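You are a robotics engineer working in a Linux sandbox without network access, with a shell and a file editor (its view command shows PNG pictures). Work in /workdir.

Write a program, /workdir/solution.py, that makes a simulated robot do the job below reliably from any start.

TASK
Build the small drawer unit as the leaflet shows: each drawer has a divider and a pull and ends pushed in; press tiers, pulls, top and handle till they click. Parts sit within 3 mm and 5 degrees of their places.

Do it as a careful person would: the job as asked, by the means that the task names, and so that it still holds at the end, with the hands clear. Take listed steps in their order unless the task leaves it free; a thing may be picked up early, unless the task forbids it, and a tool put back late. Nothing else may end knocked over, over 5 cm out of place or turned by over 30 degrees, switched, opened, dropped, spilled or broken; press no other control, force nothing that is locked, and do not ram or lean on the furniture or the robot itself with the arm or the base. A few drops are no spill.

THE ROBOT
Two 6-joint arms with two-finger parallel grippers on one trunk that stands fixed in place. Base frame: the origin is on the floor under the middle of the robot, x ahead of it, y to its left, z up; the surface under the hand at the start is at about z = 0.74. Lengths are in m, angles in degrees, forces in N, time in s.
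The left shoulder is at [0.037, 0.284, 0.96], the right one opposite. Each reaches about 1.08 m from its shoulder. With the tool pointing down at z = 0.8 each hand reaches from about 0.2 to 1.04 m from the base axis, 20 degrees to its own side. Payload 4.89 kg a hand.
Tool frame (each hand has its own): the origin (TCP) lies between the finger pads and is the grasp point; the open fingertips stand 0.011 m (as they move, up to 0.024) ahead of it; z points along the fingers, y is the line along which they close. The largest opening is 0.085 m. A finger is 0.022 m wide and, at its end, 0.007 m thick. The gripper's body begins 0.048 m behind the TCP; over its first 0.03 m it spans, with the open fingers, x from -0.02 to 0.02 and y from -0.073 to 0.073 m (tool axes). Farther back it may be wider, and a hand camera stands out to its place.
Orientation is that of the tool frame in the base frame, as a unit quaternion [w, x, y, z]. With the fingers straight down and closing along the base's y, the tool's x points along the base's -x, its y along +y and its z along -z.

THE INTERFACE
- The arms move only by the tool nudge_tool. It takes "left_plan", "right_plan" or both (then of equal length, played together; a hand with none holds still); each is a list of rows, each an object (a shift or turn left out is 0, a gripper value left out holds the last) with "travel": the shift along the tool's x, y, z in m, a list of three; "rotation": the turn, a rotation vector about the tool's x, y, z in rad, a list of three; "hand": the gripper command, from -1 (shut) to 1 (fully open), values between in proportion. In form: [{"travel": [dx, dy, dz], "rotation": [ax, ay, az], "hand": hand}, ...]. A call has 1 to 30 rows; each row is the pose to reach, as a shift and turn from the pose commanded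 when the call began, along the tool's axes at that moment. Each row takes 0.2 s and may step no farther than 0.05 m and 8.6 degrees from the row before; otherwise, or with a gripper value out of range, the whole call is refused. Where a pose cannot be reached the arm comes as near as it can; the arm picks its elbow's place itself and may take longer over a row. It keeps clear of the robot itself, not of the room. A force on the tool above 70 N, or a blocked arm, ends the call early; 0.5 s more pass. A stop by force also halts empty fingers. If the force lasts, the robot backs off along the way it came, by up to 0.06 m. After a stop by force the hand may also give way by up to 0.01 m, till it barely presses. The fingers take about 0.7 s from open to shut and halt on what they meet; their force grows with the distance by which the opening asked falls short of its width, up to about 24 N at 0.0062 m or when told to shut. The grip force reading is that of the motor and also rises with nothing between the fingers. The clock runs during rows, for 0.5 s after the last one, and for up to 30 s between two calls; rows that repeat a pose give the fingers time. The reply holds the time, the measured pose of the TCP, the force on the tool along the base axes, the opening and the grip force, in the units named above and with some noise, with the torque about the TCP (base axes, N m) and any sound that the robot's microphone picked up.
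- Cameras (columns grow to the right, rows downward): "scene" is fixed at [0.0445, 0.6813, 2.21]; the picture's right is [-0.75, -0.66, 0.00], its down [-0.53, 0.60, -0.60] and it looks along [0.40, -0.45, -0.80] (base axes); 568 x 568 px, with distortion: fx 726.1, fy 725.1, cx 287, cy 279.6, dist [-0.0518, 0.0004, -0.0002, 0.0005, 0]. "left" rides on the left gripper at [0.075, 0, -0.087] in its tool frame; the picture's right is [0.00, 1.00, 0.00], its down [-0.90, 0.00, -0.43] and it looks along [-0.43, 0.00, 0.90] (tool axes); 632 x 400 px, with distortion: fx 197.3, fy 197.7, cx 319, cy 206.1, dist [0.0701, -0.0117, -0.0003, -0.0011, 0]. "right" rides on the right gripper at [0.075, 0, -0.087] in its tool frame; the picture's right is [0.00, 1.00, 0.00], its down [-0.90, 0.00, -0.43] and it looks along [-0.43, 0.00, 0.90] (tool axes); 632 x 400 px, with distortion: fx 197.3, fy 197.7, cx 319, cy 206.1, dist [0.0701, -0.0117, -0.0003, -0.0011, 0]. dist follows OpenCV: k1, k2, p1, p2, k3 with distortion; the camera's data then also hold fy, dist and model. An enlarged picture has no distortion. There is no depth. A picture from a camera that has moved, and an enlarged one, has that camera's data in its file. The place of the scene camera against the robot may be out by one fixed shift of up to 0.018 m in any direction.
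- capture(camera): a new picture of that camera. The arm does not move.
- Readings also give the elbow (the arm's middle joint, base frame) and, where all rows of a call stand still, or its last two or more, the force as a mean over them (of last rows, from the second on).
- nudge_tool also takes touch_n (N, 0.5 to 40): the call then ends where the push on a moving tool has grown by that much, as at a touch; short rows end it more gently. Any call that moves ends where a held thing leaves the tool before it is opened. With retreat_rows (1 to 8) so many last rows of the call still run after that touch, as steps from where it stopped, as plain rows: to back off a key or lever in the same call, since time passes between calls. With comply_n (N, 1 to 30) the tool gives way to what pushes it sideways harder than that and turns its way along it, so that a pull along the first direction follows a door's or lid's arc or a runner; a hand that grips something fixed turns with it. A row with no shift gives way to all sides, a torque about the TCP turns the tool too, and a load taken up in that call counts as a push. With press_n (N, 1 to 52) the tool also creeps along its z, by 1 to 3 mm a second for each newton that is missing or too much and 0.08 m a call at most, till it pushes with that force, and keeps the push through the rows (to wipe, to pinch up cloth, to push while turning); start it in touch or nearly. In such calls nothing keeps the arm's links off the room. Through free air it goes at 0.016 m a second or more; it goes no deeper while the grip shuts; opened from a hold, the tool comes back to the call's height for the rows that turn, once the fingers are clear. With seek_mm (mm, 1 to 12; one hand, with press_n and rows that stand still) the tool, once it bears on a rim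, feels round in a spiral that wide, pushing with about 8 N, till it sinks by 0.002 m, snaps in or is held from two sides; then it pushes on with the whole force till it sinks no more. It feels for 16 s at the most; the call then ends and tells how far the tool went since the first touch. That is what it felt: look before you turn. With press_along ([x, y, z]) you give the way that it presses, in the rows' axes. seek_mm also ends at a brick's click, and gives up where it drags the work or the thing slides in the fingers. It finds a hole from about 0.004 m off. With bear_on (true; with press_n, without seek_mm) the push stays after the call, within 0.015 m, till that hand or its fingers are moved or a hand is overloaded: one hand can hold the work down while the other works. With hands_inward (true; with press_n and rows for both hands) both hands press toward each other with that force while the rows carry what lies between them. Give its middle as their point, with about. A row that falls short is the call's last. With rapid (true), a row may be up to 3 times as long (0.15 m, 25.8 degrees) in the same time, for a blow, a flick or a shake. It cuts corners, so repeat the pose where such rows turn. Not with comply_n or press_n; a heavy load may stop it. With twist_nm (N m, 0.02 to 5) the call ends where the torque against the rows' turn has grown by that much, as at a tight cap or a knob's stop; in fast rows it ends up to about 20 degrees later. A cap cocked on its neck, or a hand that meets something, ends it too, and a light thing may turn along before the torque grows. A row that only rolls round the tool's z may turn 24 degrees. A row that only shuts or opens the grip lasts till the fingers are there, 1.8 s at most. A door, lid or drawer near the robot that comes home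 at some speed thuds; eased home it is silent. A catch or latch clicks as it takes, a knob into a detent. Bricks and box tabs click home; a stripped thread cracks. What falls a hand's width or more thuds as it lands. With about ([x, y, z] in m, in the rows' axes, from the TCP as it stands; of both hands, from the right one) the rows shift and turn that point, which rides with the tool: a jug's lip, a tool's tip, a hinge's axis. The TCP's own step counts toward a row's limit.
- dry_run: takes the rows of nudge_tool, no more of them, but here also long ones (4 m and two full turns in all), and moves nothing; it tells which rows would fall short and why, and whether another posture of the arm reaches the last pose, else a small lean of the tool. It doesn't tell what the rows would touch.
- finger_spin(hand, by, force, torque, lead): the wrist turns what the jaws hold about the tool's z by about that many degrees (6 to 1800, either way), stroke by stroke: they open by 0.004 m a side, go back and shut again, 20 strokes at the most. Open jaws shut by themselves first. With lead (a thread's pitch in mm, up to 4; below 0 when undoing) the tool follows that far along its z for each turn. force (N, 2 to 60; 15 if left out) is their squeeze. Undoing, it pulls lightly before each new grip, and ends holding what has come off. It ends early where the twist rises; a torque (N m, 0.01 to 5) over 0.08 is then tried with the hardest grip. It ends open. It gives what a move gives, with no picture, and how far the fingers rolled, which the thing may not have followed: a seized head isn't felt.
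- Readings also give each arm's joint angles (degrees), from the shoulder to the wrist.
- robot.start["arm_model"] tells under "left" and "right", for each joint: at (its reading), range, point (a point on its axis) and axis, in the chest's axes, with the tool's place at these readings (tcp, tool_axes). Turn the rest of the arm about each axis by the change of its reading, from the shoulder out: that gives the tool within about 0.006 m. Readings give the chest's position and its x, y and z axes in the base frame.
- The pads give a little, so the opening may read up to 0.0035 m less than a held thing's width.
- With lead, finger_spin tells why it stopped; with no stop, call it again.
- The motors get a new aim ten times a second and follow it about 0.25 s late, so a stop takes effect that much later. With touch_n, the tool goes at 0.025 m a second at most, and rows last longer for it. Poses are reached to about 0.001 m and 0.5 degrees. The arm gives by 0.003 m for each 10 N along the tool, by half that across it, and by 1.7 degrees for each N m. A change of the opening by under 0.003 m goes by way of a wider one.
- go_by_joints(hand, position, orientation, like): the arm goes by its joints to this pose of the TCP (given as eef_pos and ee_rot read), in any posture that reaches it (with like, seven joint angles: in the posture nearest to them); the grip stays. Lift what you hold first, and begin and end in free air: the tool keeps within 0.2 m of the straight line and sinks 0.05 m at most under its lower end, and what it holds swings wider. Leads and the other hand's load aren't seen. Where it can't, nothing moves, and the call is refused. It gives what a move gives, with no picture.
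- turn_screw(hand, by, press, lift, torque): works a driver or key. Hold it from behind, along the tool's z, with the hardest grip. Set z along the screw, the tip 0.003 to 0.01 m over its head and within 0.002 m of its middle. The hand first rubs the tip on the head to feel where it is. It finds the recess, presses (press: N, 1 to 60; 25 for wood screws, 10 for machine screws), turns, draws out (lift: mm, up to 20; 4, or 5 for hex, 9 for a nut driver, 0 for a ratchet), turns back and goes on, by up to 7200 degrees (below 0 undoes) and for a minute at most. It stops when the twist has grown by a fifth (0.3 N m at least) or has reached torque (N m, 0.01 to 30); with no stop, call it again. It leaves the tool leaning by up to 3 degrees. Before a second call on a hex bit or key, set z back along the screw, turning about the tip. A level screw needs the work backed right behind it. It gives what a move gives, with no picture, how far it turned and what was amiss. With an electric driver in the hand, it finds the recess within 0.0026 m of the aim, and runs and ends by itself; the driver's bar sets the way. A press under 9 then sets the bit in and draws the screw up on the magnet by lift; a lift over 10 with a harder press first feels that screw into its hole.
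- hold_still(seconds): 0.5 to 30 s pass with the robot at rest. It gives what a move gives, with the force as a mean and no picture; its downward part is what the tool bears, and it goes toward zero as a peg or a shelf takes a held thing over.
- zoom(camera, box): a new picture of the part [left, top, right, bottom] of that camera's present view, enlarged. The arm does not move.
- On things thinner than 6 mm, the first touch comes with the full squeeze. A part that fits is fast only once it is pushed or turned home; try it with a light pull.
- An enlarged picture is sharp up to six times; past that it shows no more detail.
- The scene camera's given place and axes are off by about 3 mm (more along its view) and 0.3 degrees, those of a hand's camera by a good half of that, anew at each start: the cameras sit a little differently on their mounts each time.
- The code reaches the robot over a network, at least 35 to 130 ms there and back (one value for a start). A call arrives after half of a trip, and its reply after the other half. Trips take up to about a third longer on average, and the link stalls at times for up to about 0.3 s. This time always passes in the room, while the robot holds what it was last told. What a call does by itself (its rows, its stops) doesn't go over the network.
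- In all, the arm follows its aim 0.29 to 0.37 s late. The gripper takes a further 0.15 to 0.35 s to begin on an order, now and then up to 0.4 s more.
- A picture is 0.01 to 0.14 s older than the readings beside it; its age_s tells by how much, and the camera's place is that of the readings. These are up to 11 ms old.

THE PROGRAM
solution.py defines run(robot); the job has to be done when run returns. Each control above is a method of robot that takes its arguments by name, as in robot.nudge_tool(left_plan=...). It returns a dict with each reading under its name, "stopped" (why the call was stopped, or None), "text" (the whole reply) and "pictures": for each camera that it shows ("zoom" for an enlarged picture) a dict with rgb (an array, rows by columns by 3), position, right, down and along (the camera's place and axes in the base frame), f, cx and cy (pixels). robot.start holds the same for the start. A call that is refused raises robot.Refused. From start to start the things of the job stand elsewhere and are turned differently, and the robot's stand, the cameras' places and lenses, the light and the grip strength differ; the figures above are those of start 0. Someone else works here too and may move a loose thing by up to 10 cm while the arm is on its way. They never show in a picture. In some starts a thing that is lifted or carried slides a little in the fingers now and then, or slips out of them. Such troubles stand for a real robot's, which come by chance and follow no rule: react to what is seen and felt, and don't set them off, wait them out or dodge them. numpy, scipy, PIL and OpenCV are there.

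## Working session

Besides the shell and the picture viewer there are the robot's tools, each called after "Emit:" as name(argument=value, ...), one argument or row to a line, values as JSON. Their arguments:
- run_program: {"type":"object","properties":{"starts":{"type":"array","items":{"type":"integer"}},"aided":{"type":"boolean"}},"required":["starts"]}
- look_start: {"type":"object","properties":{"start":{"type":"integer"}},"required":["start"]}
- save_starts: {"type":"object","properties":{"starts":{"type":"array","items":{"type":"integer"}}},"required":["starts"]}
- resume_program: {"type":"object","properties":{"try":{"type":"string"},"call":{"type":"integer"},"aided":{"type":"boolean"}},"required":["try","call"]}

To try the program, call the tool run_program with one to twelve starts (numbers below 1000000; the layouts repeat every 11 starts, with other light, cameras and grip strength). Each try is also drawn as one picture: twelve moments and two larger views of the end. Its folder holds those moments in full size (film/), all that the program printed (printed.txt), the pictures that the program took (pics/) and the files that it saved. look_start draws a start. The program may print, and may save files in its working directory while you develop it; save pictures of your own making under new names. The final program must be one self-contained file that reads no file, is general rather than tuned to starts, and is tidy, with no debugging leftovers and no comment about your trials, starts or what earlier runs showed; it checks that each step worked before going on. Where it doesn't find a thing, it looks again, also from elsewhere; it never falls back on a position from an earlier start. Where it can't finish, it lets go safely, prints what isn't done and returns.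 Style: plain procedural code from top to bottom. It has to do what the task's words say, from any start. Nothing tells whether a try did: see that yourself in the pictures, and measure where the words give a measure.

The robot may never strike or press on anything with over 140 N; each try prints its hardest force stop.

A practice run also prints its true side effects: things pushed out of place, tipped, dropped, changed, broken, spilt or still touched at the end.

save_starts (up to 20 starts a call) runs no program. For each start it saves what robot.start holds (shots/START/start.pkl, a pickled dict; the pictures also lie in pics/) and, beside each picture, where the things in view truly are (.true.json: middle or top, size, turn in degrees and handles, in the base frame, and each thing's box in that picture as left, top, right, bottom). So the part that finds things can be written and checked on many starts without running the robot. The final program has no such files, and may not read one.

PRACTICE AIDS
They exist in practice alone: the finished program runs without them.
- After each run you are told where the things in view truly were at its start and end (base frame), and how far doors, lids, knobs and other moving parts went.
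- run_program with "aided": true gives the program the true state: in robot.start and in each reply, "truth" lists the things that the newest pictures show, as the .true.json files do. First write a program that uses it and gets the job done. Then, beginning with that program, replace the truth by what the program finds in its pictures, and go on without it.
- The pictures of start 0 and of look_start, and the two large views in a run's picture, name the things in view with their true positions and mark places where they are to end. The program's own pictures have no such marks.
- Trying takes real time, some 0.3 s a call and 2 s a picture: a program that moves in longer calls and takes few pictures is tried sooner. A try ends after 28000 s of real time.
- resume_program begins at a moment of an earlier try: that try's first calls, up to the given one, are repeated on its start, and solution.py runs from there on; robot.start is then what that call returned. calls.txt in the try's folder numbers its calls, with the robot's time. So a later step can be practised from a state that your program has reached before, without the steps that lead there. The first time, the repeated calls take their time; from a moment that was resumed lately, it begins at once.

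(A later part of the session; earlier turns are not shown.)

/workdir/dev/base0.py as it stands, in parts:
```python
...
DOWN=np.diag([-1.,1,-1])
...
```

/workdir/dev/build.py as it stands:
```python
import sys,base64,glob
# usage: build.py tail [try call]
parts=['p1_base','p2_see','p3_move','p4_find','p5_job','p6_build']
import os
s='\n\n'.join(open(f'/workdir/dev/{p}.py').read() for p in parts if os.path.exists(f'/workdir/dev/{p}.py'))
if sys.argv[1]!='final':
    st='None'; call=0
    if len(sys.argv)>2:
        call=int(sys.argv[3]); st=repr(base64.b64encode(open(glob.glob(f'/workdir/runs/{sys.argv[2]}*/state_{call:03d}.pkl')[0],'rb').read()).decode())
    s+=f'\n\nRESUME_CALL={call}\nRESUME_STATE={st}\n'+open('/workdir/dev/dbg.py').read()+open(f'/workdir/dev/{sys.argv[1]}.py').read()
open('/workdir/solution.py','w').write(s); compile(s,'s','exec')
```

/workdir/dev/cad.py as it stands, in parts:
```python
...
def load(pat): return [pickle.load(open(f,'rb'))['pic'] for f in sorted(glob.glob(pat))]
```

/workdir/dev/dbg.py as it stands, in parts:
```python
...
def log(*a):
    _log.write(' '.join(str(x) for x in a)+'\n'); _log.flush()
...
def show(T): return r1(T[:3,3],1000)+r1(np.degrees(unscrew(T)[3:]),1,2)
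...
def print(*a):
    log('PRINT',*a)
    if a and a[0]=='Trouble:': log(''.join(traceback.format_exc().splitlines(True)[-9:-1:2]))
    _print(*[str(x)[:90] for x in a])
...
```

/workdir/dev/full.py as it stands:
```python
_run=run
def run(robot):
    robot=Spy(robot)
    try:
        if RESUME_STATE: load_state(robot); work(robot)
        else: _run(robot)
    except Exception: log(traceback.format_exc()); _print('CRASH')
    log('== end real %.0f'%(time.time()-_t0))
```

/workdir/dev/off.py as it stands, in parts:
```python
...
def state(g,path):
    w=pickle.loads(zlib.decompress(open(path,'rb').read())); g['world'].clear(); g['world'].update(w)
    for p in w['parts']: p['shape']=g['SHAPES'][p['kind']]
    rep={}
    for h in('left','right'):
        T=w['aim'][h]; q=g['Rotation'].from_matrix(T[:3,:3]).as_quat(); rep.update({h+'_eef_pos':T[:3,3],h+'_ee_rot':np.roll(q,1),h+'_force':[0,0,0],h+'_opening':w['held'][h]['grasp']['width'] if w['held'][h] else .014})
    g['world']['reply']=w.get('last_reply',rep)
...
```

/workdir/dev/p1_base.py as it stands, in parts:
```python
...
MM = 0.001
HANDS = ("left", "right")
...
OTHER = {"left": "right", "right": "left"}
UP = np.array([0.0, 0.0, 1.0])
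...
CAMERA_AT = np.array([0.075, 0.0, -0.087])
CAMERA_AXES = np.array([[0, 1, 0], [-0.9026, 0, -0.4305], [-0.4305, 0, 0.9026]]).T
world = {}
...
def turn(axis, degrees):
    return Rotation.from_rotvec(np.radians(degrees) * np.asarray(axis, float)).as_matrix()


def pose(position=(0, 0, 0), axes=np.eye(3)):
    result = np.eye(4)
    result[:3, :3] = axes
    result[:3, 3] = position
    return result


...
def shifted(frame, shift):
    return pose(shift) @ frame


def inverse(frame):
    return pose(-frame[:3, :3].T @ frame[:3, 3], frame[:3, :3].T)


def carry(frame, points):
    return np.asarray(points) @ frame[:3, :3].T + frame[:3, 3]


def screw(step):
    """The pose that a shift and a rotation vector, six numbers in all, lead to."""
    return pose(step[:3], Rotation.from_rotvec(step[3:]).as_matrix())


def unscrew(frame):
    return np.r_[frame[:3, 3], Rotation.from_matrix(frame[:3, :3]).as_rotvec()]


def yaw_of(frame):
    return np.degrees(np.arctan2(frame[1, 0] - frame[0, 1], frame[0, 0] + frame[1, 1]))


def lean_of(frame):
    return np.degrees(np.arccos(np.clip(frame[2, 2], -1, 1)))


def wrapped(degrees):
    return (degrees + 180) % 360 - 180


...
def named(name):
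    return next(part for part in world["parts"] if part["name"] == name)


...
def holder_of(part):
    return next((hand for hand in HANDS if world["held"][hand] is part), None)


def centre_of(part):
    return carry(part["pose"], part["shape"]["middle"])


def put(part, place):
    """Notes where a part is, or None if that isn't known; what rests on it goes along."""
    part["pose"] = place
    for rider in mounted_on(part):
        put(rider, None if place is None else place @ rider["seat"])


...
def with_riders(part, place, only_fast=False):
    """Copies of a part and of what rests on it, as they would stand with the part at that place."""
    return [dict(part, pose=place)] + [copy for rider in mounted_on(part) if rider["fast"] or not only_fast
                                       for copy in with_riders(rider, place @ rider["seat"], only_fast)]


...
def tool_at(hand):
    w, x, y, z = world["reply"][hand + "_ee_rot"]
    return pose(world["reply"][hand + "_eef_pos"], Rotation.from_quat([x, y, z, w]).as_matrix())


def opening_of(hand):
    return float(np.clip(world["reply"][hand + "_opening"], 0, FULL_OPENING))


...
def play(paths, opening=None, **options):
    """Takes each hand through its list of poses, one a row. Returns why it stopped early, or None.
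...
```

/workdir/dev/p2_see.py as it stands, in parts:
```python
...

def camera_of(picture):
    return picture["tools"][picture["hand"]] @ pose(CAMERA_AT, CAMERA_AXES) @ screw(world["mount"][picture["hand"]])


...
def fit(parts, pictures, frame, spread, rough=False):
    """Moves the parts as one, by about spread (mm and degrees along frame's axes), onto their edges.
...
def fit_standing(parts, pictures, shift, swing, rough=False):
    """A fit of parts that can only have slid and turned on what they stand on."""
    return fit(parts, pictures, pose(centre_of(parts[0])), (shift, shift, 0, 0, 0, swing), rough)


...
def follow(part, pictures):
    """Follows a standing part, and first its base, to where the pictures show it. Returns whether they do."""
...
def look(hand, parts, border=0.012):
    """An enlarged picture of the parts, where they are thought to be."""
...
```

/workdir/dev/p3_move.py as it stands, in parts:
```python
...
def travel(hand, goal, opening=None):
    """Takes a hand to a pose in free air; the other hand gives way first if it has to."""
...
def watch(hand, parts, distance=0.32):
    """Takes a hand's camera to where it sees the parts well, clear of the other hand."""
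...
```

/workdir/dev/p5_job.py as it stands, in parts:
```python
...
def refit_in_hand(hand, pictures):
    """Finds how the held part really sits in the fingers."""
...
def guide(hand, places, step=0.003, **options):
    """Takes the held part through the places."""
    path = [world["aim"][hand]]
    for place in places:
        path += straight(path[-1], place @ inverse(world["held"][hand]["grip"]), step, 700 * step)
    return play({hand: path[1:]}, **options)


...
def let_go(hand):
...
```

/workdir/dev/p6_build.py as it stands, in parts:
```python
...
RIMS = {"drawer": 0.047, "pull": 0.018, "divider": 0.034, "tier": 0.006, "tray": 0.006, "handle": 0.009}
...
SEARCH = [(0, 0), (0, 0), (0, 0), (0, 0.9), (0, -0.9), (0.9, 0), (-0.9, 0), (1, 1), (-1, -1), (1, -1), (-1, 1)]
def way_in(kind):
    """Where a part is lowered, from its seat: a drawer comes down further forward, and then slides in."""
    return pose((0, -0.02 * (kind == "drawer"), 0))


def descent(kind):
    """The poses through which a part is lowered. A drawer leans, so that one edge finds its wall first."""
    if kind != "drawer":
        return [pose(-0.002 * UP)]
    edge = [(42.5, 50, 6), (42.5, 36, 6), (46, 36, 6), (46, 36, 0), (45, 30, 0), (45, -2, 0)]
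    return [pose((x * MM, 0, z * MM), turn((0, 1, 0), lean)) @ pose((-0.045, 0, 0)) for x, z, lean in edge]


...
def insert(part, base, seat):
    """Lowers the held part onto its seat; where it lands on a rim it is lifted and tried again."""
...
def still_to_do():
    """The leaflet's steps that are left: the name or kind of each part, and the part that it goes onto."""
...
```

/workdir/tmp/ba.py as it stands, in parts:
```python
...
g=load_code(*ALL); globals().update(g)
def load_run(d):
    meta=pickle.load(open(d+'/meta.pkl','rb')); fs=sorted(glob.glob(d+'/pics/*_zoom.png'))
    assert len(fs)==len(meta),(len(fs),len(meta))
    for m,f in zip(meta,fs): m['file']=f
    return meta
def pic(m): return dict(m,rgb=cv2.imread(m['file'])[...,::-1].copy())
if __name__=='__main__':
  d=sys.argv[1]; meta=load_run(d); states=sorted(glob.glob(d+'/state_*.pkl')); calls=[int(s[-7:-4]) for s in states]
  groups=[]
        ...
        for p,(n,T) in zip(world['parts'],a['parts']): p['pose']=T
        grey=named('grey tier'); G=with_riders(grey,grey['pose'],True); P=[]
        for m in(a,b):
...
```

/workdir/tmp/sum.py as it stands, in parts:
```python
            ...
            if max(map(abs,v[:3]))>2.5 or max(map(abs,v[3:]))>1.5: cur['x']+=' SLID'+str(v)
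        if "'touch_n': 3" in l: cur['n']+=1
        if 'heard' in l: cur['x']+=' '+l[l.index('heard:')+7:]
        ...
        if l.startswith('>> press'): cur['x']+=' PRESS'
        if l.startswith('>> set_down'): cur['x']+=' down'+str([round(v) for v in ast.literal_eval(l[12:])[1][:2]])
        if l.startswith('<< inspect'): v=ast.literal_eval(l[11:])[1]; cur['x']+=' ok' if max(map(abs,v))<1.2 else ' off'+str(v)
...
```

```bash
cd /workdir; cat > tmp/c1.py <<'E'
import sys; sys.path.insert(0,'tmp')
from ba import *
d='runs/018_start1'
meta=load_run(d)
for m in meta[:44]:
    h=m['hand']
    U,_,V=np.linalg.svd(np.array([m['right'],m['down'],m['along']]).T)
    G=pose(m['position'],U@V); T=m['tools'][h]; Gt=G@inverse(pose(CAMERA_AT,CAMERA_AXES)); s=unscrew(inverse(T)@Gt)
    print(m['call'],h[0],(T[:3,3]*1000).round(1),'yaw %4.0f'%yaw_of(T@pose(axes=DOWN)),'tilt %2.0f'%(180-lean_of(T)),'dworld',((G-T@pose(CAMERA_AT,CAMERA_AXES))[:3,3]*1000).round(1),'dtool',(T[:3,:3].T@(G-T@pose(CAMERA_AT,CAMERA_AXES))[:3,3]*1000).round(1),np.degrees(s[3:]).round(2))
E
python tmp/c1.py; grep -n "zoom" dev/e*.py dev/base0.py | head
```

```text
2 l [ 775.6  361.5 1021.4] yaw    0 tilt  0 dworld [ 0.9 -2.3  0. ] dtool [-0.9 -2.3  0. ] [-0.02  0.02 -0.06]
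3 r [ 772.9 -160.1 1017.9] yaw    0 tilt  0 dworld [ 0.5 -0.8 -0.1] dtool [-0.5 -0.8  0.1] [-0.03  0.01 -0.05]
5 l [ 894.4  357.3 1021.4] yaw    0 tilt 15 dworld [ 0.7 -1.9  0.1] dtool [-0.7 -1.9  0.1] [-0.01  0.08 -0.07]
6 r [ 896.8 -160.3 1019.8] yaw    0 tilt 15 dworld [ 0.4 -0.4 -0.1] dtool [-0.4 -0.4  0.2] [-0.1  -0.03 -0.01]
8 l [ 894.8   99.2 1018.9] yaw    0 tilt 15 dworld [ 1.  -1.9 -0.2] dtool [-0.9 -1.9  0.5] [-0.03 -0.01 -0.09]
9 r [ 894.2 -419.6 1021.1] yaw    0 tilt 15 dworld [ 0.6 -0.7  0.2] dtool [-0.7 -0.7 -0. ] [ 0.   -0.03 -0.03]
11 l [ 776.1  101.7 1017. ] yaw    0 tilt  0 dworld [ 1.  -1.5  0. ] dtool [-1.  -1.5  0. ] [-0.05  0.1  -0.06]
12 r [ 774.9 -421.7 1022.8] yaw   -0 tilt  0 dworld [ 1.1 -0.9  0.1] dtool [-1.1 -0.9 -0. ] [ 0.03  0.06 -0.11]
14 l [759.4 200.7 900.3] yaw -115 tilt  0 dworld [ 1.2 -1.8 -0. ] dtool [-1.1  1.8  0. ] [ 0.06  0.05 -0.03]
15 r [ 762.  -257.1  900.3] yaw  115 tilt  0 dworld [ 0.8 -1.2  0.2] dtool [ 1.4 -0.3 -0.2] [ 0.07 -0.03 -0.08]
17 l [779.2 199.5 910.2] yaw    0 tilt 10 dworld [ 0.9 -1.9  0.3] dtool [-1.  -1.9 -0.1] [-0.01  0.03  0.01]
18 r [ 779.1 -260.9  908.6] yaw   -0 tilt 10 dworld [ 0.5 -0.6 -0.1] dtool [-0.5 -0.6  0.2] [ 0.03  0.   -0.07]
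20 l [760.3 220.7 899.7] yaw  115 tilt  0 dworld [ 1.1 -1.8  0.2] dtool [ 2.1 -0.3 -0.2] [ 0.05 -0.03 -0.09]
21 r [ 760.5 -279.7  899. ] yaw -115 tilt  0 dworld [ 0.9 -1.   0.1] dtool [-0.5  1.2 -0.1] [ 0.06  0.05 -0.05]
23 l [655.   28.  831.4] yaw   58 tilt 25 dworld [ 0.9 -1.9 -0.3] dtool [ 1.2 -1.8 -0.2] [ 0.02 -0.04 -0.04]
28 l [1018.9  376.1  851.4] yaw   30 tilt 25 dworld [ 0.7 -1.8 -0.1] dtool [ 0.3 -1.9 -0.1] [-0.04 -0.   -0.01]
33 l [1017.6  370.7  833. ] yaw   30 tilt 26 dworld [ 0.6 -1.9 -0.2] dtool [ 0.5 -2.   0. ] [-0.07 -0.06 -0.05]
35 r [ 920.6 -162.7  832.3] yaw   11 tilt  5 dworld [ 0.3 -0.9  0.7] dtool [-0.2 -0.9 -0.7] [-0.03 -0.05 -0.04]
40 r [741.9 -66.4 848. ] yaw   -0 tilt  5 dworld [ 0.7 -0.8  0.2] dtool [-0.8 -0.8 -0.2] [-0.07 -0.02 -0.05]
45 r [741.2 -67.7 832.1] yaw    0 tilt  5 dworld [ 0.5 -0.8 -0.2] dtool [-0.5 -0.8  0.2] [ 0.03 -0.02  0.03]
47 r [ 874.  -252.2  831.3] yaw   93 tilt  0 dworld [ 0.9 -0.9  0.3] dtool [ 0.9 -0.8 -0.3] [ 0.01  0.   -0.08]
53 r [657.  -21.1 845.2] yaw   90 tilt  0 dworld [ 0.9 -1.1  0.2] dtool [ 1.1 -0.9 -0.2] [-0.03  0.03 -0.03]
54 l [728.5 119.1 952.6] yaw  -90 tilt 25 dworld [ 0.6 -1.9  0.1] dtool [-1.7  0.6  0.7] [-0.06  0.08 -0.05]
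61 r [676.8 -18.5 831.5] yaw   91 tilt  0 dworld [ 0.8 -0.9  0.1] dtool [ 0.9 -0.8 -0.1] [-0.02 -0.06 -0.02]
62 l [728.5 119.  952.8] yaw  -90 tilt 25 dworld [ 0.8 -1.8 -0.1] dtool [-1.6  0.8  0.9] [ 0.08  0.09 -0.08]
64 r [ 862.2 -432.4  830.3] yaw  -15 tilt  0 dworld [ 0.4 -0.9  0.1] dtool [-0.7 -0.7 -0.1] [ 0.06 -0.03 -0.06]
70 r [669.4 -20.  831.7] yaw   90 tilt  0 dworld [ 0.7 -1.2 -0.1] dtool [ 1.2 -0.7  0.1] [-0.05 -0.04 -0.1 ]
71 l [774.4 102.3 943.1] yaw -120 tilt 25 dworld [ 1.3 -1.8  0.2] dtool [-0.9  2.1  0.2] [ 0.03  0.07 -0.05]
76 r [668.8 -18.4 831.5] yaw   90 tilt  0 dworld [ 0.8 -0.6  0.3] dtool [ 0.6 -0.8 -0.3] [ 0.05  0.08 -0.06]
77 l [774.4 102.4 943.2] yaw -120 tilt 25 dworld [ 1.3 -1.8  0.2] dtool [-0.9  2.1  0.2] [ 0.03  0.07 -0.05]
79 l [850.8 234.1 833.3] yaw  -76 tilt  0 dworld [ 0.9 -1.6 -0.3] dtool [-1.8  0.5  0.3] [-0.02  0.05 -0.13]
85 l [751.6 -22.  845.4] yaw  -90 tilt  0 dworld [ 1.3 -1.3 -0.1] dtool [-1.3  1.3  0.1] [ 0.02 -0.02 -0.04]
86 r [ 598.1 -401.1 1060.1] yaw    0 tilt  0 dworld [ 0.5 -0.8  0.1] dtool [-0.5 -0.8 -0.1] [ 0.   -0.   -0.07]
93 l [750.6 -15.9 821.7] yaw  -90 tilt  2 dworld [ 1.3 -1.6 -0. ] dtool [-1.6  1.3  0. ] [ 0.04  0.05 -0.04]
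94 r [ 598.2 -401.1 1059.9] yaw    0 tilt  0 dworld [ 0.4 -0.6  0.3] dtool [-0.4 -0.6 -0.3] [ 0.01 -0.    0.03]
99 l [749.7 -16.9 831.3] yaw  -90 tilt  1 dworld [ 1.1 -1.7 -0.2] dtool [-1.7  1.1  0.2] [-0.01  0.06 -0.04]
100 r [ 598.2 -401.1 1059.9] yaw    0 tilt  0 dworld [ 0.4 -0.6  0.3] dtool [-0.4 -0.6 -0.3] [ 0.01 -0.    0.03]
102 l [751.  196.1 833. ] yaw   37 tilt  0 dworld [ 1.1 -1.7  0.1] dtool [ 0.2 -2.  -0.1] [-0.05 -0.02 -0.02]
107 l [747.3 -65.2 857.7] yaw    0 tilt  0 dworld [ 0.9 -1.4 -0.2] dtool [-0.9 -1.4  0.2] [-0.05  0.01  0.02]
108 r [ 598.  -401.2 1060. ] yaw    0 tilt  0 dworld [ 0.5 -0.7  0.3] dtool [-0.5 -0.7 -0.3] [ 0.01 -0.   -0.08]
113 l [744.5 -64.8 871.7] yaw    0 tilt  1 dworld [ 1.2 -1.8 -0. ] dtool [-1.2 -1.8  0. ] [-0.1   0.03 -0.06]
114 r [ 598.1 -401.  1060. ] yaw    0 tilt  0 dworld [ 0.4 -0.7  0.3] dtool [-0.4 -0.7 -0.3] [0.01 0.   0.03]
116 r [ 769.9 -422.3  832. ] yaw -102 tilt  0 dworld [ 0.9 -0.9 -0.1] dtool [-0.7  1.1  0.1] [ 0.07  0.06 -0.04]
124 r [657.2 -16.9 891.3] yaw   90 tilt  0 dworld [ 0.7 -0.7  0.1] dtool [ 0.7 -0.7 -0.1] [-0.03  0.07 -0.06]
dev/base0.py:38:def zoom_on(h,P,rad,tag):
dev/base0.py:41:    r=S['robot'].zoom(camera=h,box=[int(max(0,u-1.58*s)),int(max(0,v-s)),int(min(631,u+1.58*s)),int(min(399,v+s))])
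dev/base0.py:42:    pickle.dump({'pic':r['pictures']['zoom'],'T':T,'truth':r.get('truth')},open(tag+'.pkl','wb'))
```

```bash
cd /workdir; cat > tmp/ba2.py <<'E'
import sys; sys.path.insert(0,'tmp')
from ba import *
import os
def given(m):
    U,_,V=np.linalg.svd(np.array([m['right'],m['down'],m['along']]).T); return pose(m['position'],U@V)
def collect(d):
  meta=load_run(d); states=sorted(glob.glob(d+'/state_*.pkl')); calls=[int(s[-7:-4]) for s in states]
  groups=[]
  state(g,states[0])
  for p in world['parts']:
    if p['kind'] in('tier','drawer','tray') and p['pose'] is not None:
        P=[]
        for m in meta[:14]:
            r=fit_standing([p],[pic(m)],1.2,.5)
            if r['edges']>.45 and len(r['pairs'][0][1])>150: q,pts,sp,ac=r['pairs'][0]; P.append((m,pts[::3],sp[::3],ac[::3]))
        groups.append((centre_of(p),P,'s'))
  for i in range(14,len(meta)-1):
    a,b=meta[i],meta[i+1]
    if b['call']==a['call']+1 and a['hand']!=b['hand']:
        k=max(j for j,c in enumerate(calls) if c<=a['call']); state(g,states[k])
        for p,(n,T) in zip(world['parts'],a['parts']): p['pose']=T
        grey=named('grey tier'); G=with_riders(grey,grey['pose'],True); P=[]
        for m in(a,b):
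            r=fit_standing(G,[pic(m)],1.2,.6)
            if r['edges']>.5 and len(r['pairs'][0][1])>150: q,pts,sp,ac=r['pairs'][0]; P.append((m,pts[::3],sp[::3],ac[::3]))
        if len(P)==2: groups.append((centre_of(grey),P,'u'))
  return meta,groups,{h:world['mount'][h].copy() for h in HANDS},world['table']
if __name__=='__main__':
  d=sys.argv[1]; f='tmp/ba_%s.pkl'%d.split('/')[-1]
  if not os.path.exists(f): pickle.dump(collect(d),open(f,'wb'))
  meta,groups,m0,table=pickle.load(open(f,'rb'))
  off={h:np.mean([(given(m)-m['tools'][h]@pose(CAMERA_AT,CAMERA_AXES))[:3,3] for m in meta if m['hand']==h],0) for h in HANDS}
  print('offsets',{h:(o*1000).round(2) for h,o in off.items()},'L-R',((off['left']-off['right'])*1000).round(2),'table',table)
  U=np.r_[[MM]*3,[np.radians(.1)]*3]
  def res(v,G,mode):
    out=[v[:12]*.1,v[12:20]*.05]
    for (c,P,_),(x,y,w) in zip(G,v[20:].reshape(-1,3)):
        M=pose(c+MM*np.r_[x,y,v[12]],turn(UP,w))@pose(-c)
        for m,pts,sp,ac in P:
            h=m['hand']; k=HANDS.index(h)
            C=m['tools'][h]@pose(CAMERA_AT,CAMERA_AXES)
            if 'given' in mode: C=given(m)
            if 'known' in mode: C=shifted(C,off[h])
            if 'free' in mode and k==0: C=shifted(C,v[13:16]*MM)
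            s=carry(inverse(C@screw(U*v[6*k:6*k+6])),carry(M,pts))
            uv=s[:,:2]/s[:,2:]*m['f']*(1+('f' in mode.split())*v[18+k]*.001)+(m['cx'],m['cy'])+('px' in mode)*v[16:18]
            out.append(((uv-sp)*ac).sum(1))
    return np.concatenate(out)
  from scipy.sparse import lil_matrix
  for sel in ('s','su'):
   G=[x for x in groups if x[2] in sel]
   for mode in('tool','tool free','known','given','given free','given px','given px f'):
    v0=np.zeros(20+3*len(G)); v0[:12]=np.r_[m0['left']/U,m0['right']/U]
    r=least_squares(res,v0,loss='soft_l1',f_scale=.4,args=(G,mode),max_nfev=12)
    print(sel,mode.ljust(11),'rms %.3f'%np.sqrt((r.fun**2).mean()),np.round(r.x[:6],1),np.round(r.x[6:12],1),'z%.2f'%(table*1000-740+r.x[12]),np.round(r.x[13:20],2))
E
(python tmp/ba2.py runs/018_start1 > tmp/o1 2>&1 &); python tmp/ba2.py runs/018_start5 > tmp/o2 2>&1; sleep 20; cat tmp/o1 tmp/o2
```

```text
offsets {'left': array([ 1.03, -1.74, -0.06]), 'right': array([ 0.72, -0.89,  0.12])} L-R [ 0.31 -0.85 -0.17] table 0.7392816563179079
s tool        rms 0.515 [-1.5  1.8  1.7 -1.5 -0.6  0.8] [-2.2  2.  -0.5 -1.6  0.7  2.5] z-0.61 [ 0. -0.  0.  0.  0.  0. -0.]
s tool free   rms 0.510 [-1.6  1.2  2.5 -1.9 -0.5  0.6] [-2.3  2.4 -0.9 -1.3  0.9  2.4] z-0.06 [-0.47  0.06  1.52  0.    0.   -0.    0.  ]
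s known       rms 0.543 [-1.5  2.1  1.6 -1.3 -0.6  1. ] [-2.   2.  -0.6 -1.8  0.1  2.6] z-0.19 [-0.  0. -0.  0. -0.  0.  0.]
s given       rms 0.493 [-1.2  2.   1.6 -2.1 -1.2  1.6] [-1.8  2.2 -1.4 -2.4 -0.2  1.9] z0.26 [-0. -0.  0. -0. -0. -0. -0.]
s given free  rms 0.450 [-1.1  1.5  1.9 -2.6 -1.2  1. ] [-2.1  2.3 -1.2 -2.   0.5  1.8] z-0.13 [-0.69  1.    0.35  0.    0.    0.    0.  ]
s given px    rms 0.492 [-1.3  1.9  1.7 -2.  -1.5  1.5] [-1.9  2.2 -1.3 -2.2 -0.5  1.8] z0.24 [-0.    0.   -0.   -0.42 -0.12  0.   -0.  ]
s given px f  rms 0.492 [-1.3  1.9  1.8 -2.  -1.4  1.5] [-2.   2.2 -1.5 -2.2 -0.5  1.8] z0.23 [ 0.    0.   -0.   -0.41 -0.11 -0.48  0.53]
su tool        rms 0.639 [-1.4  2.1  0.9 -1.9 -1.1  1.1] [-2.1  2.6 -1.7 -1.2  0.2  1.8] z0.54 [-0.  0. -0. -0.  0. -0. -0.]
su tool free   rms 0.632 [-1.4  1.8  1.5 -1.7 -1.1  0.9] [-2.1  2.3 -1.  -1.2  0.5  1.4] z-0.18 [-0.2   0.46  0.12  0.    0.    0.   -0.  ]
su known       rms 0.710 [-1.4  2.4 -0.2 -2.4 -1.2  1.3] [-1.9  3.1 -2.8 -1.2 -0.5  2.4] z1.87 [ 0. -0. -0. -0.  0. -0. -0.]
su given       rms 0.708 [-1.8  2.7 -0.3 -2.7 -0.7  2.1] [-1.8  3.6 -2.8 -0.8 -1.1  2.5] z2.16 [-0.  0.  0. -0.  0. -0.  0.]
su given free  rms 0.628 [-1.7  1.9  1.3 -2.5 -1.   1.9] [-1.9  3.  -1.5 -0.8 -0.3  1.8] z0.66 [-0.38  1.24  0.58  0.    0.    0.    0.  ]
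su given px    rms 0.698 [-2.   2.6  0.1 -2.1 -1.3  1.7] [-2.6  3.2 -2.5 -0.8 -1.   2.6] z1.81 [ 0.   -0.    0.   -1.26 -0.42 -0.    0.  ]
su given px f  rms 0.692 [-2.   2.5  0.4 -2.2 -1.3  1.7] [-2.6  3.1 -2.6 -0.8 -0.9  2.5] z1.77 [-0.    0.    0.   -1.23 -0.43 -1.02  0.75]
offsets {'left': array([ 0.35, -2.08, -0.07]), 'right': array([ 0.33, -1.17,  0.1 ])} L-R [ 0.03 -0.91 -0.17] table 0.7398955157696658
s tool        rms 0.502 [ 1.3  0.1  0.2  0.3  0.6 -0.1] [-1.8 -0.7 -0.9  0.3  0.1 -1.3] z-0.10 [-0.  0.  0.  0. -0.  0.  0.]
s tool free   rms 0.493 [ 1.4 -0.2  0.8  0.4  0.3  0.1] [-1.8 -0.6 -1.3  0.1  0.1 -1. ] z0.33 [ 0.29  0.24  1.16 -0.   -0.    0.   -0.  ]
s known       rms 0.537 [1.2 0.4 0.1 0.5 0.9 0.1] [-1.6 -0.6 -0.9  0.5 -0.3 -1.4] z0.30 [ 0. -0. -0. -0.  0.  0.  0.]
s given       rms 0.495 [1.4 0.4 1.  0.7 0.7 0. ] [-1.7 -1.  -0.7 -0.3  0.1 -1.1] z-0.32 [-0.  0.  0. -0.  0.  0.  0.]
s given free  rms 0.448 [ 1.5 -0.2  1.3  0.1  0.3 -0.4] [-1.9 -1.1 -0.9 -0.4  0.7 -1. ] z-0.60 [-0.29  1.21  0.65 -0.   -0.   -0.    0.  ]
s given px    rms 0.495 [ 1.3  0.4  1.   0.7  0.5 -0. ] [-1.8 -1.  -0.7 -0.2 -0.1 -1.1] z-0.35 [ 0.    0.   -0.   -0.28 -0.07  0.   -0.  ]
s given px f  rms 0.495 [ 1.3  0.4  1.   0.7  0.5 -0. ] [-1.8 -1.1 -0.6 -0.2 -0.2 -1.1] z-0.34 [-0.    0.   -0.   -0.29 -0.1   0.09 -0.49]
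su tool        rms 0.612 [ 1.4  0.5 -0.5  0.2  0.4 -0.2] [-2.   0.1 -1.9  1.3  0.2 -0.7] z0.85 [ 0. -0.  0.  0. -0. -0.  0.]
su tool free   rms 0.588 [ 1.4 -0.3  0.8  0.4  0.4 -0.4] [-1.9  0.1 -2.2  0.9  0.4 -1.1] z1.23 [-0.18  0.17  1.96  0.    0.    0.    0.  ]
su known       rms 0.682 [ 1.1  1.3 -2.1  0.   1.1  0.1] [-1.8  0.9 -3.3  1.6 -0.5 -0.2] z2.59 [ 0. -0.  0.  0.  0.  0.  0.]
su given       rms 0.682 [ 1.2  1.5 -2.  -0.   0.7  0.1] [-1.4  0.8 -3.5  1.2 -1.1 -0.2] z2.67 [ 0. -0. -0.  0.  0. -0.  0.]
su given free  rms 0.546 [ 1.6 -0.2  0.9  0.   0.1 -0.4] [-1.6 -0.3 -1.7  0.5  0.1 -1.2] z0.45 [-0.36  1.44  1.27  0.   -0.    0.    0.  ]
su given px    rms 0.664 [ 1.   1.5 -1.8  0.3  0.3 -0.2] [-1.9  0.6 -3.4  1.1 -1.1 -0.4] z2.54 [ 0.    0.   -0.   -0.87 -0.25 -0.   -0.  ]
su given px f  rms 0.664 [ 1.   1.5 -1.9  0.3  0.2 -0.2] [-1.9  0.6 -3.5  1.1 -1.  -0.4] z2.57 [ 0.   -0.   -0.   -0.85 -0.24  0.45  0.19]
```

```bash
cd /workdir; f() { awk -v a="$2" -v b="$3" '$0 ~ "== state "a" " {p=1} $0 ~ "== state "b" " {p=0} p' runs/$1/log.txt | grep -E "touch_n': 3|<< guide|fit|pick_up" | cut -c1-150; }; f 018_start1 301 999 | head -70 | awk '/touch_n/{getline n; print "   TOUCH", $1, n, ($0~/heard/?"SNAP":""); next} /<< guide/{next} {print}'; echo; f 018_start5 231 278 | awk '/touch_n/{getline n; print "   TOUCH", $1, n; next} /<< guide/{next} {print}'; echo;  f 018_start1 233 275 | awk '/touch_n/{getline n; print "   TOUCH", $1, n; next} /<< guide/{next} {print}'
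```

```text
>> pick_up ('handle', 'left', 'tilt', 15, 'w', 10.6, [-6.0, 0.0, 53.0], 1.8)
  fit118 handle ['l'] e0.60 c0.80 [101] [3.7, -2.1, 0.0, 0.0, 0.0, -0.12]
  fit119 handle ['l', 'r'] e0.63 c0.88 [64, 136] [-1.2, 0.2, 0.0, 0.68, -0.76, 0.4]
<< refit_in_hand [-1.0, 0.3, 0.0, 0.68, -0.76, 0.4]
  fit120 grey tier+purple tier+yellow tier+top tray ['l', 'r'] e0.69 c0.81 [214, 1178] [0.1, 0.5, 0.0, 0.0, 0.0, -0.02]
   TOUCH #311 << guide [-0.4, -0.8, 10.1, 0.17, 0.23, -0.13] 
   TOUCH #314 << guide [-0.6, 0.2, 10.3, -0.16, -0.26, -0.09] 
  fit121 handle ['l', 'r'] e0.65 c1.00 [59, 139] [-0.2, -0.4, 0.0, -0.11, 0.13, -0.7]
<< refit_in_hand [-1.3, -0.1, 0.0, 0.57, -0.63, -0.3]
  fit122 grey tier+purple tier+yellow tier+top tray ['l', 'r'] e0.70 c0.80 [221, 1250] [0.4, 0.6, 0.0, 0.0, 0.0, -0.2]
   TOUCH #319 << guide [-0.1, 0.5, 9.9, 0.09, -0.06, 0.33] 
   TOUCH #322 << guide [-0.1, -0.7, 10.1, 0.11, -0.06, 0.17] 
  fit123 handle ['l', 'r'] e0.64 c0.95 [52, 168] [1.5, 0.3, 0.1, -0.87, 1.03, 0.5]
<< refit_in_hand [-0.0, 0.1, 0.2, -0.31, 0.4, 0.2]
  fit124 grey tier+purple tier+yellow tier+top tray ['l', 'r'] e0.70 c0.81 [227, 1256] [0.0, -0.0, 0.0, 0.0, 0.0, -0.02]
   TOUCH #327 << guide [1.1, 0.6, 10.9, -0.11, -0.18, 0.04] 
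   TOUCH #330 << guide [0.2, -1.0, 10.5, -0.03, -0.26, 0.05] 
  fit125 handle ['l', 'r'] e0.69 c0.95 [57, 166] [-0.0, 0.1, 0.0, -0.08, 0.1, -0.01]
<< refit_in_hand [-0.1, 0.2, 0.2, -0.39, 0.5, 0.19]
  fit126 grey tier+purple tier+yellow tier+top tray ['l', 'r'] e0.68 c0.78 [253, 1238] [0.2, 0.2, 0.0, 0.0, 0.0, -0.01]
   TOUCH #335 << guide [-0.7, 0.5, 11.8, -0.11, -0.2, 0.05] 
   TOUCH #338 << guide [-0.7, -0.4, 11.6, -0.19, -0.28, 0.04] 
  fit127 handle ['l', 'r'] e0.70 c0.95 [58, 170] [0.0, 0.1, -0.1, 0.08, -0.07, -0.05]
<< refit_in_hand [-0.0, 0.3, 0.1, -0.31, 0.44, 0.14]
  fit128 grey tier+purple tier+yellow tier+top tray ['l', 'r'] e0.71 c0.80 [228, 1239] [-0.0, 0.2, 0.0, 0.0, 0.0, 0.04]
   TOUCH #343 << guide [0.4, -0.1, 11.8, -0.05, -0.14, 0.07] 
   TOUCH #346 << guide [0.3, -0.2, 2.9, -0.03, 0.03, -0.09] 
  fit129 grey tier+purple tier+yellow tier+top tray ['l', 'r'] e0.69 c0.76 [279, 1212] [-0.2, 1.2, 0.0, 0.0, 0.0, 0.04]
  fit130 handle ['l', 'r'] e0.58 c0.92 [95, 186] [0.1, -0.0, -0.6, -0.13, -1.16, 0.24]
  fit131 handle ['l', 'r'] e0.50 c0.88 [112, 110] [-0.6, -1.3, 2.0, 0.2, -0.19, 0.16]
  fit132 grey tier+purple tier+yellow tier+top tray+handle ['l', 'r'] e0.65 c0.81 [327, 1213] [-0.9, -0.3, 0.0, 0.0, 0.0, 0.17]
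  fit133 drawer 1+pull 3 ['l', 'r'] e0.63 c0.77 [278, 176] [-0.1, -1.4, 0.0, 0.0, 0.0, 0.04]
  fit134 grey tier+purple tier+yellow tier+top tray+handle ['l', 'r'] e0.65 c0.82 [314, 1214] [0.0, 0.0, 0.0, 0.0, 0.0, 0.01]
  fit135 drawer 2+pull 1 ['l', 'r'] e0.72 c0.84 [416, 171] [-0.0, -0.8, 0.0, 0.0, 0.0, 0.28]
  fit136 grey tier+purple tier+yellow tier+top tray+handle ['l', 'r'] e0.65 c0.82 [318, 1208] [0.0, -0.0, 0.0, 0.0, 0.0, -0.0]
  fit137 drawer 3+pull 2 ['l', 'r'] e0.75 c0.84 [435, 278] [-0.6, -1.6, 0.0, 0.0, 0.0, -0.31]
  fit138 grey tier+purple tier+yellow tier+top tray+handle ['l', 'r'] e0.65 c0.68 [108, 1691] [2.8, 0.6, 0.0, 0.0, 0.0, -0.29]
  fit139 drawer 1+pull 3 ['l', 'r'] e0.70 c0.94 [235] [1.0, 0.2, 0.0, 0.0, 0.0, 0.72]
  fit140 grey tier+purple tier+yellow tier+top tray+handle ['l', 'r'] e0.64 c0.67 [232, 1691] [0.0, -0.0, 0.0, 0.0, 0.0, 0.01]
  fit141 drawer 2+pull 1 ['l', 'r'] e0.70 c0.91 [311] [0.8, -0.3, 0.0, 0.0, 0.0, 0.3]
  fit142 grey tier+purple tier+yellow tier+top tray+handle ['l', 'r'] e0.64 c0.67 [234, 1691] [0.0, -0.0, 0.0, 0.0, 0.0, 0.0]

>> pick_up ('top tray', 'left', 'tilt', 0, 'w', 3.0, [0.0, 64.0, 29.0], 0.7)
  fit84 top tray ['l'] e0.84 c0.94 [729] [-0.0, -0.1, 0.0, 0.0, 0.0, -0.02]
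  fit85 top tray ['l', 'r'] e0.74 c0.63 [458, 576] [-0.6, -0.3, 0.8, -0.47, 0.22, -0.04]
<< refit_in_hand [-0.6, -0.4, 0.8, -0.47, 0.22, -0.04]
  fit86 grey tier+purple tier+yellow tier ['l', 'r'] e0.74 c0.67 [592, 1102] [0.0, 0.3, 0.0, 0.0, 0.0, -0.13]
   TOUCH #242 << guide [0.2, -0.9, 6.6, 0.15, 0.06, -0.14]
   TOUCH #245 << guide [0.4, -0.6, 6.3, -0.26, -0.02, 0.26]
  fit87 top tray ['l', 'r'] e0.68 c0.65 [400, 596] [0.2, 0.5, -0.7, 0.07, 0.06, -0.06]
<< refit_in_hand [-0.4, 0.1, 0.0, -0.39, 0.28, -0.1]
  fit88 grey tier+purple tier+yellow tier ['l', 'r'] e0.67 c0.65 [648, 1083] [-0.3, 0.1, 0.0, 0.0, 0.0, -0.0]
   TOUCH #250 << guide [-1.0, -0.2, 6.7, -0.17, 0.04, -0.16]
   TOUCH #253 << guide [-0.1, -0.3, 7.1, -0.25, 0.28, -0.08]
  fit89 top tray ['l', 'r'] e0.67 c0.66 [387, 630] [-0.2, -0.0, 0.7, 0.1, -0.06, 0.1]
<< refit_in_hand [-0.6, 0.1, 0.7, -0.29, 0.23, 0.0]
  fit90 grey tier+purple tier+yellow tier ['l', 'r'] e0.69 c0.63 [609, 1093] [-0.7, 0.3, 0.0, 0.0, 0.0, -0.15]
   TOUCH #258 << guide [-0.7, -0.5, 5.7, 0.21, 0.47, -0.03]
   TOUCH #261 << guide [-0.7, -0.6, 6.2, -0.11, -0.02, 0.05]
  fit91 top tray ['l', 'r'] e0.68 c0.66 [417, 614] [0.3, -0.2, -0.6, -0.32, -0.03, -0.17]
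<< refit_in_hand [-0.3, -0.1, 0.1, -0.61, 0.2, -0.17]
  fit92 grey tier+purple tier+yellow tier ['l', 'r'] e0.63 c0.67 [572, 937] [0.4, 0.3, 0.0, 0.0, 0.0, -0.15]
   TOUCH #266 << guide [0.2, -0.6, 3.0, 0.04, -0.04, 0.38]
  fit93 grey tier+purple tier+yellow tier ['l', 'r'] e0.66 c0.62 [614, 848] [0.2, -0.3, 0.0, 0.0, 0.0, 0.03]
  fit94 top tray ['l', 'r'] e0.72 c0.69 [568, 721] [0.1, -0.4, 2.0, -0.07, 0.08, 0.08]
  fit95 grey tier+purple tier+yellow tier ['l', 'r'] e0.73 c0.68 [349, 870] [0.2, 0.1, 0.0, 0.0, 0.0, 0.16]
  fit96 top tray ['l', 'r'] e0.63 c0.85 [421, 685] [-0.1, -0.1, 0.0, 0.02, -0.05, -0.13]

>> pick_up ('divider 3', 'left', 'tilt', 0, 'w', 2.9, [0.0, 0.0, 38.0], 0.2)
  fit89 rack ['l'] e0.90 c1.00 [271] [0.2, -0.2, 0.0, 0.0, 0.0, 0.06]
  fit90 divider 3 ['l'] e0.92 c0.88 [168] [-0.0, 0.1, 0.0, 0.0, 0.0, 0.06]
  fit91 divider 3 ['l', 'r'] e0.75 c0.90 [63, 184] [-2.2, -0.0, -1.2, -1.65, -0.19, 0.23]
<< refit_in_hand [-2.1, -0.4, -1.2, -1.65, -0.19, 0.23]
  fit92 grey tier+purple tier+yellow tier ['l', 'r'] e0.67 c0.89 [110, 898] [0.8, 2.0, 0.0, 0.0, 0.0, 0.09]
  fit93 drawer 1+pull 3 ['l', 'r'] e0.49 c0.80 [287, 549] [0.4, 0.3, 0.0, 0.0, 0.0, -0.39]
  fit94 drawer 1+pull 3 ['l', 'r'] e0.49 c0.80 [283, 550] [0.4, 0.3, 0.0, 0.0, 0.0, -0.39]
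   TOUCH #244 << guide [0.3, 0.4, 36.8, -0.06, 0.04, -0.07]
   TOUCH #247 << guide [0.2, -0.6, 36.6, -0.06, 0.04, -0.07]
  fit95 divider 3 ['l', 'r'] e0.76 c0.97 [69, 182] [-0.2, -0.0, -0.1, 0.08, 0.17, 0.01]
<< refit_in_hand [-2.4, -0.4, -1.3, -1.57, -0.02, 0.25]
  fit96 grey tier+purple tier+yellow tier ['l', 'r'] e0.64 c0.87 [146, 850] [0.1, -0.4, 0.0, 0.0, 0.0, -0.13]
  fit97 drawer 1+pull 3 ['l', 'r'] e0.47 c0.80 [194, 474] [0.2, 0.6, 0.0, 0.0, 0.0, -0.0]
  fit98 drawer 1+pull 3 ['l', 'r'] e0.46 c0.79 [208, 457] [0.3, 2.0, 0.0, 0.0, 0.0, 0.78]
   TOUCH #252 << guide [0.2, 0.6, 37.0, 0.11, -0.19, 0.05]
   TOUCH #255 << guide [0.6, 0.1, 36.8, 0.11, -0.19, 0.05]
  fit99 divider 3 ['l', 'r'] e0.75 c0.95 [91, 170] [0.2, 0.1, -0.3, -0.15, 0.25, -0.17]
<< refit_in_hand [-2.3, -0.3, -1.6, -1.72, 0.23, 0.08]
  fit100 grey tier+purple tier+yellow tier ['l', 'r'] e0.59 c0.85 [132, 792] [-0.0, 0.1, 0.0, 0.0, 0.0, 0.0]
  fit101 drawer 1+pull 3 ['l', 'r'] e0.46 c0.80 [211, 460] [0.1, 0.1, 0.0, 0.0, 0.0, -0.02]
  fit102 drawer 1+pull 3 ['l', 'r'] e0.47 c0.78 [231, 457] [0.1, 1.3, 0.0, 0.0, 0.0, 0.74]
   TOUCH #260 << guide [0.4, -0.0, 37.4, -0.06, -0.26, -0.04]
   TOUCH #263 << guide [-0.2, -0.0, 37.3, -0.06, -0.26, -0.04]
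  fit103 divider 3 ['l', 'r'] e0.76 c0.92 [98, 169] [0.3, 0.0, 0.3, -0.01, 0.11, -0.05]
<< refit_in_hand [-2.0, -0.3, -1.4, -1.73, 0.34, 0.04]
  fit104 grey tier+purple tier+yellow tier ['l', 'r'] e0.61 c0.88 [157, 800] [0.0, 0.0, 0.0, 0.0, 0.0, -0.02]
  fit105 drawer 1+pull 3 ['l', 'r'] e0.45 c0.78 [154, 475] [-0.1, -0.1, 0.0, 0.0, 0.0, -0.02]
  fit106 drawer 1+pull 3 ['l', 'r'] e0.47 c0.79 [204, 476] [-0.1, -1.2, 0.0, 0.0, 0.0, -0.73]
   TOUCH #268 << guide [0.3, -0.5, 37.0, -0.05, -0.15, 0.27]
   TOUCH #271 << guide [-0.5, 0.5, 3.8, -0.05, 0.0, -0.21]
  fit107 grey tier+purple tier+yellow tier ['l', 'r'] e0.61 c0.83 [252, 712] [2.2, 0.3, 0.0, 0.0, 0.0, -0.87]
  fit108 drawer 1+pull 3 ['l', 'r'] e0.44 c0.80 [187, 403] [0.2, -0.3, 0.0, 0.0, 0.0, -0.28]
  fit109 drawer 1+pull 3 ['l', 'r'] e0.42 c0.79 [160, 376] [0.3, 1.4, 0.0, 0.0, 0.0, 0.96]
  fit110 divider 3 ['l', 'r'] e0.84 c0.98 [226, 110] [-1.4, 0.8, 2.2, 1.06, -0.65, 0.93]
```

```bash
cd /workdir; cat > tmp/ev.py <<'E'
import sys,re,ast; sys.path.insert(0,'tmp')
from ba import *
import os
def given(m):
    U,_,V=np.linalg.svd(np.array([m['right'],m['down'],m['along']]).T); return pose(m['position'],U@V)
g['camera_of']=lambda p: p.get('fix',np.eye(4))@p["tools"][p["hand"]] @ pose(CAMERA_AT, CAMERA_AXES) @ screw(world["mount"][p["hand"]])
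camera_of=g['camera_of']
def cases(d):
    meta=load_run(d); L=open(d+'/log.txt').read().split('\n'); out=[]; cur=None
    for i,l in enumerate(L):
        if l.startswith('== state'): cur=dict(state=int(l.split()[2]),touch=[]); out.append(cur)
        if l.startswith('>> pick_up'): a=ast.literal_eval(l[11:]); cur.update(name=a[0],hand=a[1],w=a[5])
        if l.startswith('>> set_down'): cur['down']=1
        if "'touch_n': 3" in l: cur['touch'].append((int(l.split()[0][1:]),ast.literal_eval(L[i+1][9:])))
    out=[c for c in out if c['touch'] and 'down' not in c]
    for c in out:
        c['pair']=[m for m in meta if m['call']<c['touch'][-1][0]][-2:]; c['d']=d
        c['next']=[m for m in meta if m['call']>c['touch'][-1][0]][0]
    return out
def setup(c):
    state(g,c['d']+'/state_%03d.pkl'%c['state']); wanted,base=still_to_do()[0]
    a=c['pair'][0]; part=named(c['name']); h=c['hand']
    for p,(n,T) in zip(world['parts'],a['parts']): p['pose']=T
    part.update(base=None,grip=inverse(a['tools'][h])@part['pose']); world['held'][h]=part
    for k in HANDS:
        T=a['tools'][k]; q=Rotation.from_matrix(T[:3,:3]).as_quat(); world['reply'].update({k+'_eef_pos':T[:3,3],k+'_ee_rot':np.roll(q,1)})
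    world['reply'][h+'_opening']=c['w']*MM
    return part,base,h,[pic(m) for m in c['pair']]
def rel(part,base): return unscrew(inverse(base['pose'])@part['pose'])
def anchor(p,group,s,r):
    res=fit(group,[p],camera_of(p),(s,s,s,r,r,r))
    if res['edges']>.42: p['fix']=inverse(res['move'])@p.get('fix',np.eye(4))
    return res
if __name__=='__main__':
  for c in cases(sys.argv[1]):
    part,base,h,pics=setup(c); refit_in_hand(h,pics); follow(base,pics); A=inverse(base['pose'])@part['pose']
    off=SEARCH[len(c['touch'])-1]; gd=c['touch'][-1][1]
    sg=1 if abs(yaw_of(A))<90 else -1
    ea=np.r_[sg*(np.array(off)+gd[:2]),gd[5]]; txt='%-12s n%-2d a %s'%(c['name'],len(c['touch']),ea.round(1))
    for mode in('all','top'):
        part,base,h,pics=setup(c); follow(base,pics)
        root=base
        while root['base'] is not None: root=root['base']
        G=with_riders(root,root['pose'],True) if mode=='all' else ([base]+([base['base']] if base['base'] is not None else []))
        rs=[anchor(p,G,.5,.06) for p in pics]
        if base['kind']=='drawer': 
            r=fit_standing(with_riders(base,base['pose'],True),pics,1,.6); put(base,r['move']@base['pose'])
        refit_in_hand(h,pics); B=inverse(base['pose'])@part['pose']
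        eb=ea+np.r_[(B-A)[:2,3]*1000,wrapped(yaw_of(B)-yaw_of(A))]
        txt+=' | %s %s'%(mode,eb.round(1))+(' n%s'%[sum(len(q[1]) for q in r['pairs']) for r in rs] if mode=='all' else '')
    print(txt,flush=True)
E
(python tmp/ev.py runs/018_start1 > tmp/o1 2>&1 &); python tmp/ev.py runs/018_start5 > tmp/o2 2>&1; sleep 8; cat tmp/o1; echo; cat tmp/o2
```

```text
Traceback (most recent call last):
  File "/workdir/tmp/ev.py", line 35, in <module>
    for c in cases(sys.argv[1]):
             ~~~~~^^^^^^^^^^^^^
  File "/workdir/tmp/ev.py", line 14, in cases
    if "'touch_n': 3" in l: cur['touch'].append((int(l.split()[0][1:]),ast.literal_eval(L[i+1][9:])))
                                                                       ~~~~~~~~~~~~~~~~^^^^^^^^^^^^
SyntaxError: invalid syntax

Traceback (most recent call last):
  File "/workdir/tmp/ev.py", line 35, in <module>
    for c in cases(sys.argv[1]):
             ~~~~~^^^^^^^^^^^^^
  File "/workdir/tmp/ev.py", line 14, in cases
    if "'touch_n': 3" in l: cur['touch'].append((int(l.split()[0][1:]),ast.literal_eval(L[i+1][9:])))
                                                                       ~~~~~~~~~~~~~~~~^^^^^^^^^^^^
SyntaxError: invalid syntax
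```

```bash
cd /workdir; sed -i "s/if \"'touch_n': 3\" in l: cur/if \"'touch_n': 3\" in l and L[i+1].startswith('<< guide'): cur/" tmp/ev.py; (python tmp/ev.py runs/018_start1 > tmp/o1 2>&1 &); python tmp/ev.py runs/018_start5 > tmp/o2 2>&1; sleep 8; cat tmp/o1; echo; cat tmp/o2
```

```text
drawer 3     n1  a [-0.8 -1.1  0.3] | all [-0.9 -1.   0.2] n[252, 438] | top [-0.9 -1.   0.2]
pull 2       n1  a [-1.1 -0.2  0. ] | all [-0.4 -0.4  0.3] n[0, 549] | top [-0.5 -0.7  0. ]
divider 1    n3  a [-1.1 -0.1 -0.1] | all [-1.9  0.4 -0.4] n[209, 429] | top [-2.2  0.5 -0.3]
purple tier  n1  a [ 0.3 -0.4 -0.2] | all [ 0.1 -0.5 -0.2] n[0, 347] | top [ 0.1 -0.5 -0.2]
drawer 2     n1  a [0.4 0.1 0. ] | all [ 0.3  0.  -0. ] n[303, 577] | top [ 0.3  0.  -0. ]
pull 1       n1  a [-0.7  0.8 -0.2] | all [-0.9  0.8 -0.1] n[0, 867] | top [-0.4  0.4 -0.1]
divider 2    n1  a [0.4 1.3 0. ] | all [ 2.7  2.6 -0.8] n[159, 792] | top [ 1.7  2.6 -0.6]
yellow tier  n1  a [ 0.4 -0.2  0.1] | all [ 0.3 -0.2  0. ] n[95, 634] | top [ 0.3 -0.2  0. ]
drawer 1     n1  a [-0.4  0.4 -0. ] | all [-0.3  0.2 -0. ] n[332, 592] | top [-0.3  0.2 -0. ]
pull 3       n3  a [-1.1  0.2 -0.2] | all [-0.2  0.1 -0.5] n[55, 932] | top [2.1 1.7 0.3]
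divider 3    n8  a [ 0.5  1.5 -0.2] | all [-1.   2.6 -0.5] n[213, 891] | top [-0.3  2.2 -0.5]
top tray     n2  a [-0.1  0.6 -0.1] | all [-0.2  0.7 -0.2] n[599, 1102] | top [-0.2  0.7 -0.2]
handle       n10 a [-1.3  1.2 -0.1] | all [-0.2  0.7  0.1] n[290, 1241] | top [-0.   0.7  0.1]

drawer 1     n1  a [-0.2  0.4  0.1] | all [-0.4  0.6  0. ] n[264, 482] | top [-0.4  0.6  0. ]
pull 2       n1  a [ 0.2 -0.3  0.3] | all [ 0.6 -0.4  0.5] n[0, 513] | top [ 0.3 -0.3  0.5]
divider 3    n2  a [ 0.2 -0.4  0.1] | all [-1.2  0.1  0.3] n[249, 534] | top [-0.7 -0.1  0. ]
purple tier  n1  a [0.5 0.1 0.1] | all [0.6 0.  0. ] n[75, 326] | top [0.6 0.  0. ]
drawer 2     n1  a [ 0.8 -0.2 -0.1] | all [ 0.7 -0.2 -0.1] n[333, 652] | top [ 0.7 -0.2 -0.1]
pull 1       n1  a [0.5 0.5 0.1] | all [0.4 0.5 0.2] n[0, 861] | top [ 0.1  0.4 -0.1]
divider 2    n1  a [-0.7  0.  -0. ] | all [-2.9  0.6  0.5] n[277, 746] | top [-2.6  0.4  0.5]
yellow tier  n1  a [ 0.2  0.2 -0. ] | all [-0.1 -0.1  0.1] n[128, 628] | top [-0.1 -0.1  0.1]
drawer 3     n1  a [-0.6 -0.1  0. ] | all [-0.7  0.1  0. ] n[474, 597] | top [-0.7 -0.   0. ]
pull 3       n1  a [-0.9  0.1 -0. ] | all [-0.4  0.7  0.3] n[101, 837] | top [-2.5  1.5  0.6]
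divider 1    n1  a [-0.8  0.5 -0.1] | all [-1.   0.8 -0. ] n[268, 890] | top [-1.1  0.7 -0. ]
top tray     n7  a [0.7 0.6 0.4] | all [0.5 0.7 0.2] n[653, 1053] | top [0.5 0.7 0.2]
handle       n3  a [ 0.6 -0.6  0. ] | all [ 0.5 -0.5  0. ] n[360, 1171] | top [ 0.7 -0.4 -0.1]
```

```bash
cd /workdir; cat > dev/e7.py <<'E'
def insert(part, base, seat):
    hand, entry = holder_of(part), seat @ way_in(part["kind"])
    gate = pose((RIMS[part["kind"]] + 0.005) * UP)
    travel(hand, shifted(base["pose"] @ entry @ gate, 0.022 * UP) @ inverse(part["grip"]))
    watch(OTHER[hand], [part, base])
    for attempt, (x, y) in enumerate([(2,-1.8),(-2,1.5),(0,2),(1,1),(0,0),(0,0),(0,0)]):
        pictures = [look(hand, [part]), look(OTHER[hand], [part, base])]
        refit_in_hand(hand, pictures); follow(base, pictures)
        aim = base["pose"] @ entry @ pose((x * MM, y * MM, 0))
        clicks = world["clicks"]
        guide(hand, [shifted(aim @ gate, 0.022 * UP * (attempt == 0)), aim @ gate], 0.004)
        guide(hand, [aim @ step for step in descent(part["kind"])], 0.0025, touch_n=3)
        height = part["pose"][2, 3] - aim[2, 3]
        if height < 0.0035 or world["clicks"] > clicks: break
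        if part['kind']!='drawer':
            play({hand:[world['aim'][hand]]*2},press_n=8,seek_mm=4,press_along=(tool_at(hand)[:3,:3].T@-UP).tolist())
            log('SEEK',world['reply']['text'][:900].replace('\n',' | '))
            log('REL',show(inverse(base['pose']@entry)@part['pose']))
            height = part["pose"][2, 3] - aim[2, 3]
            if height < 0.0035 or world["clicks"] > clicks: break
        guide(hand, [shifted(part["pose"], (gate[2, 3] - height + 0.002) * UP)], 0.004)
    if part["kind"] == "drawer":
        guide(hand, [base["pose"] @ place @ pose((0, MM, MM)) for place in (entry, seat)], touch_n=4)
    let_go(hand)
def drawers_out(): return []
exec(open('/dev/null').read())
E
sed -i '$d' dev/e7.py; cat dev/full.py >> dev/e7.py; python dev/build.py e7 018_start5 199
```

```text
(no output)
```

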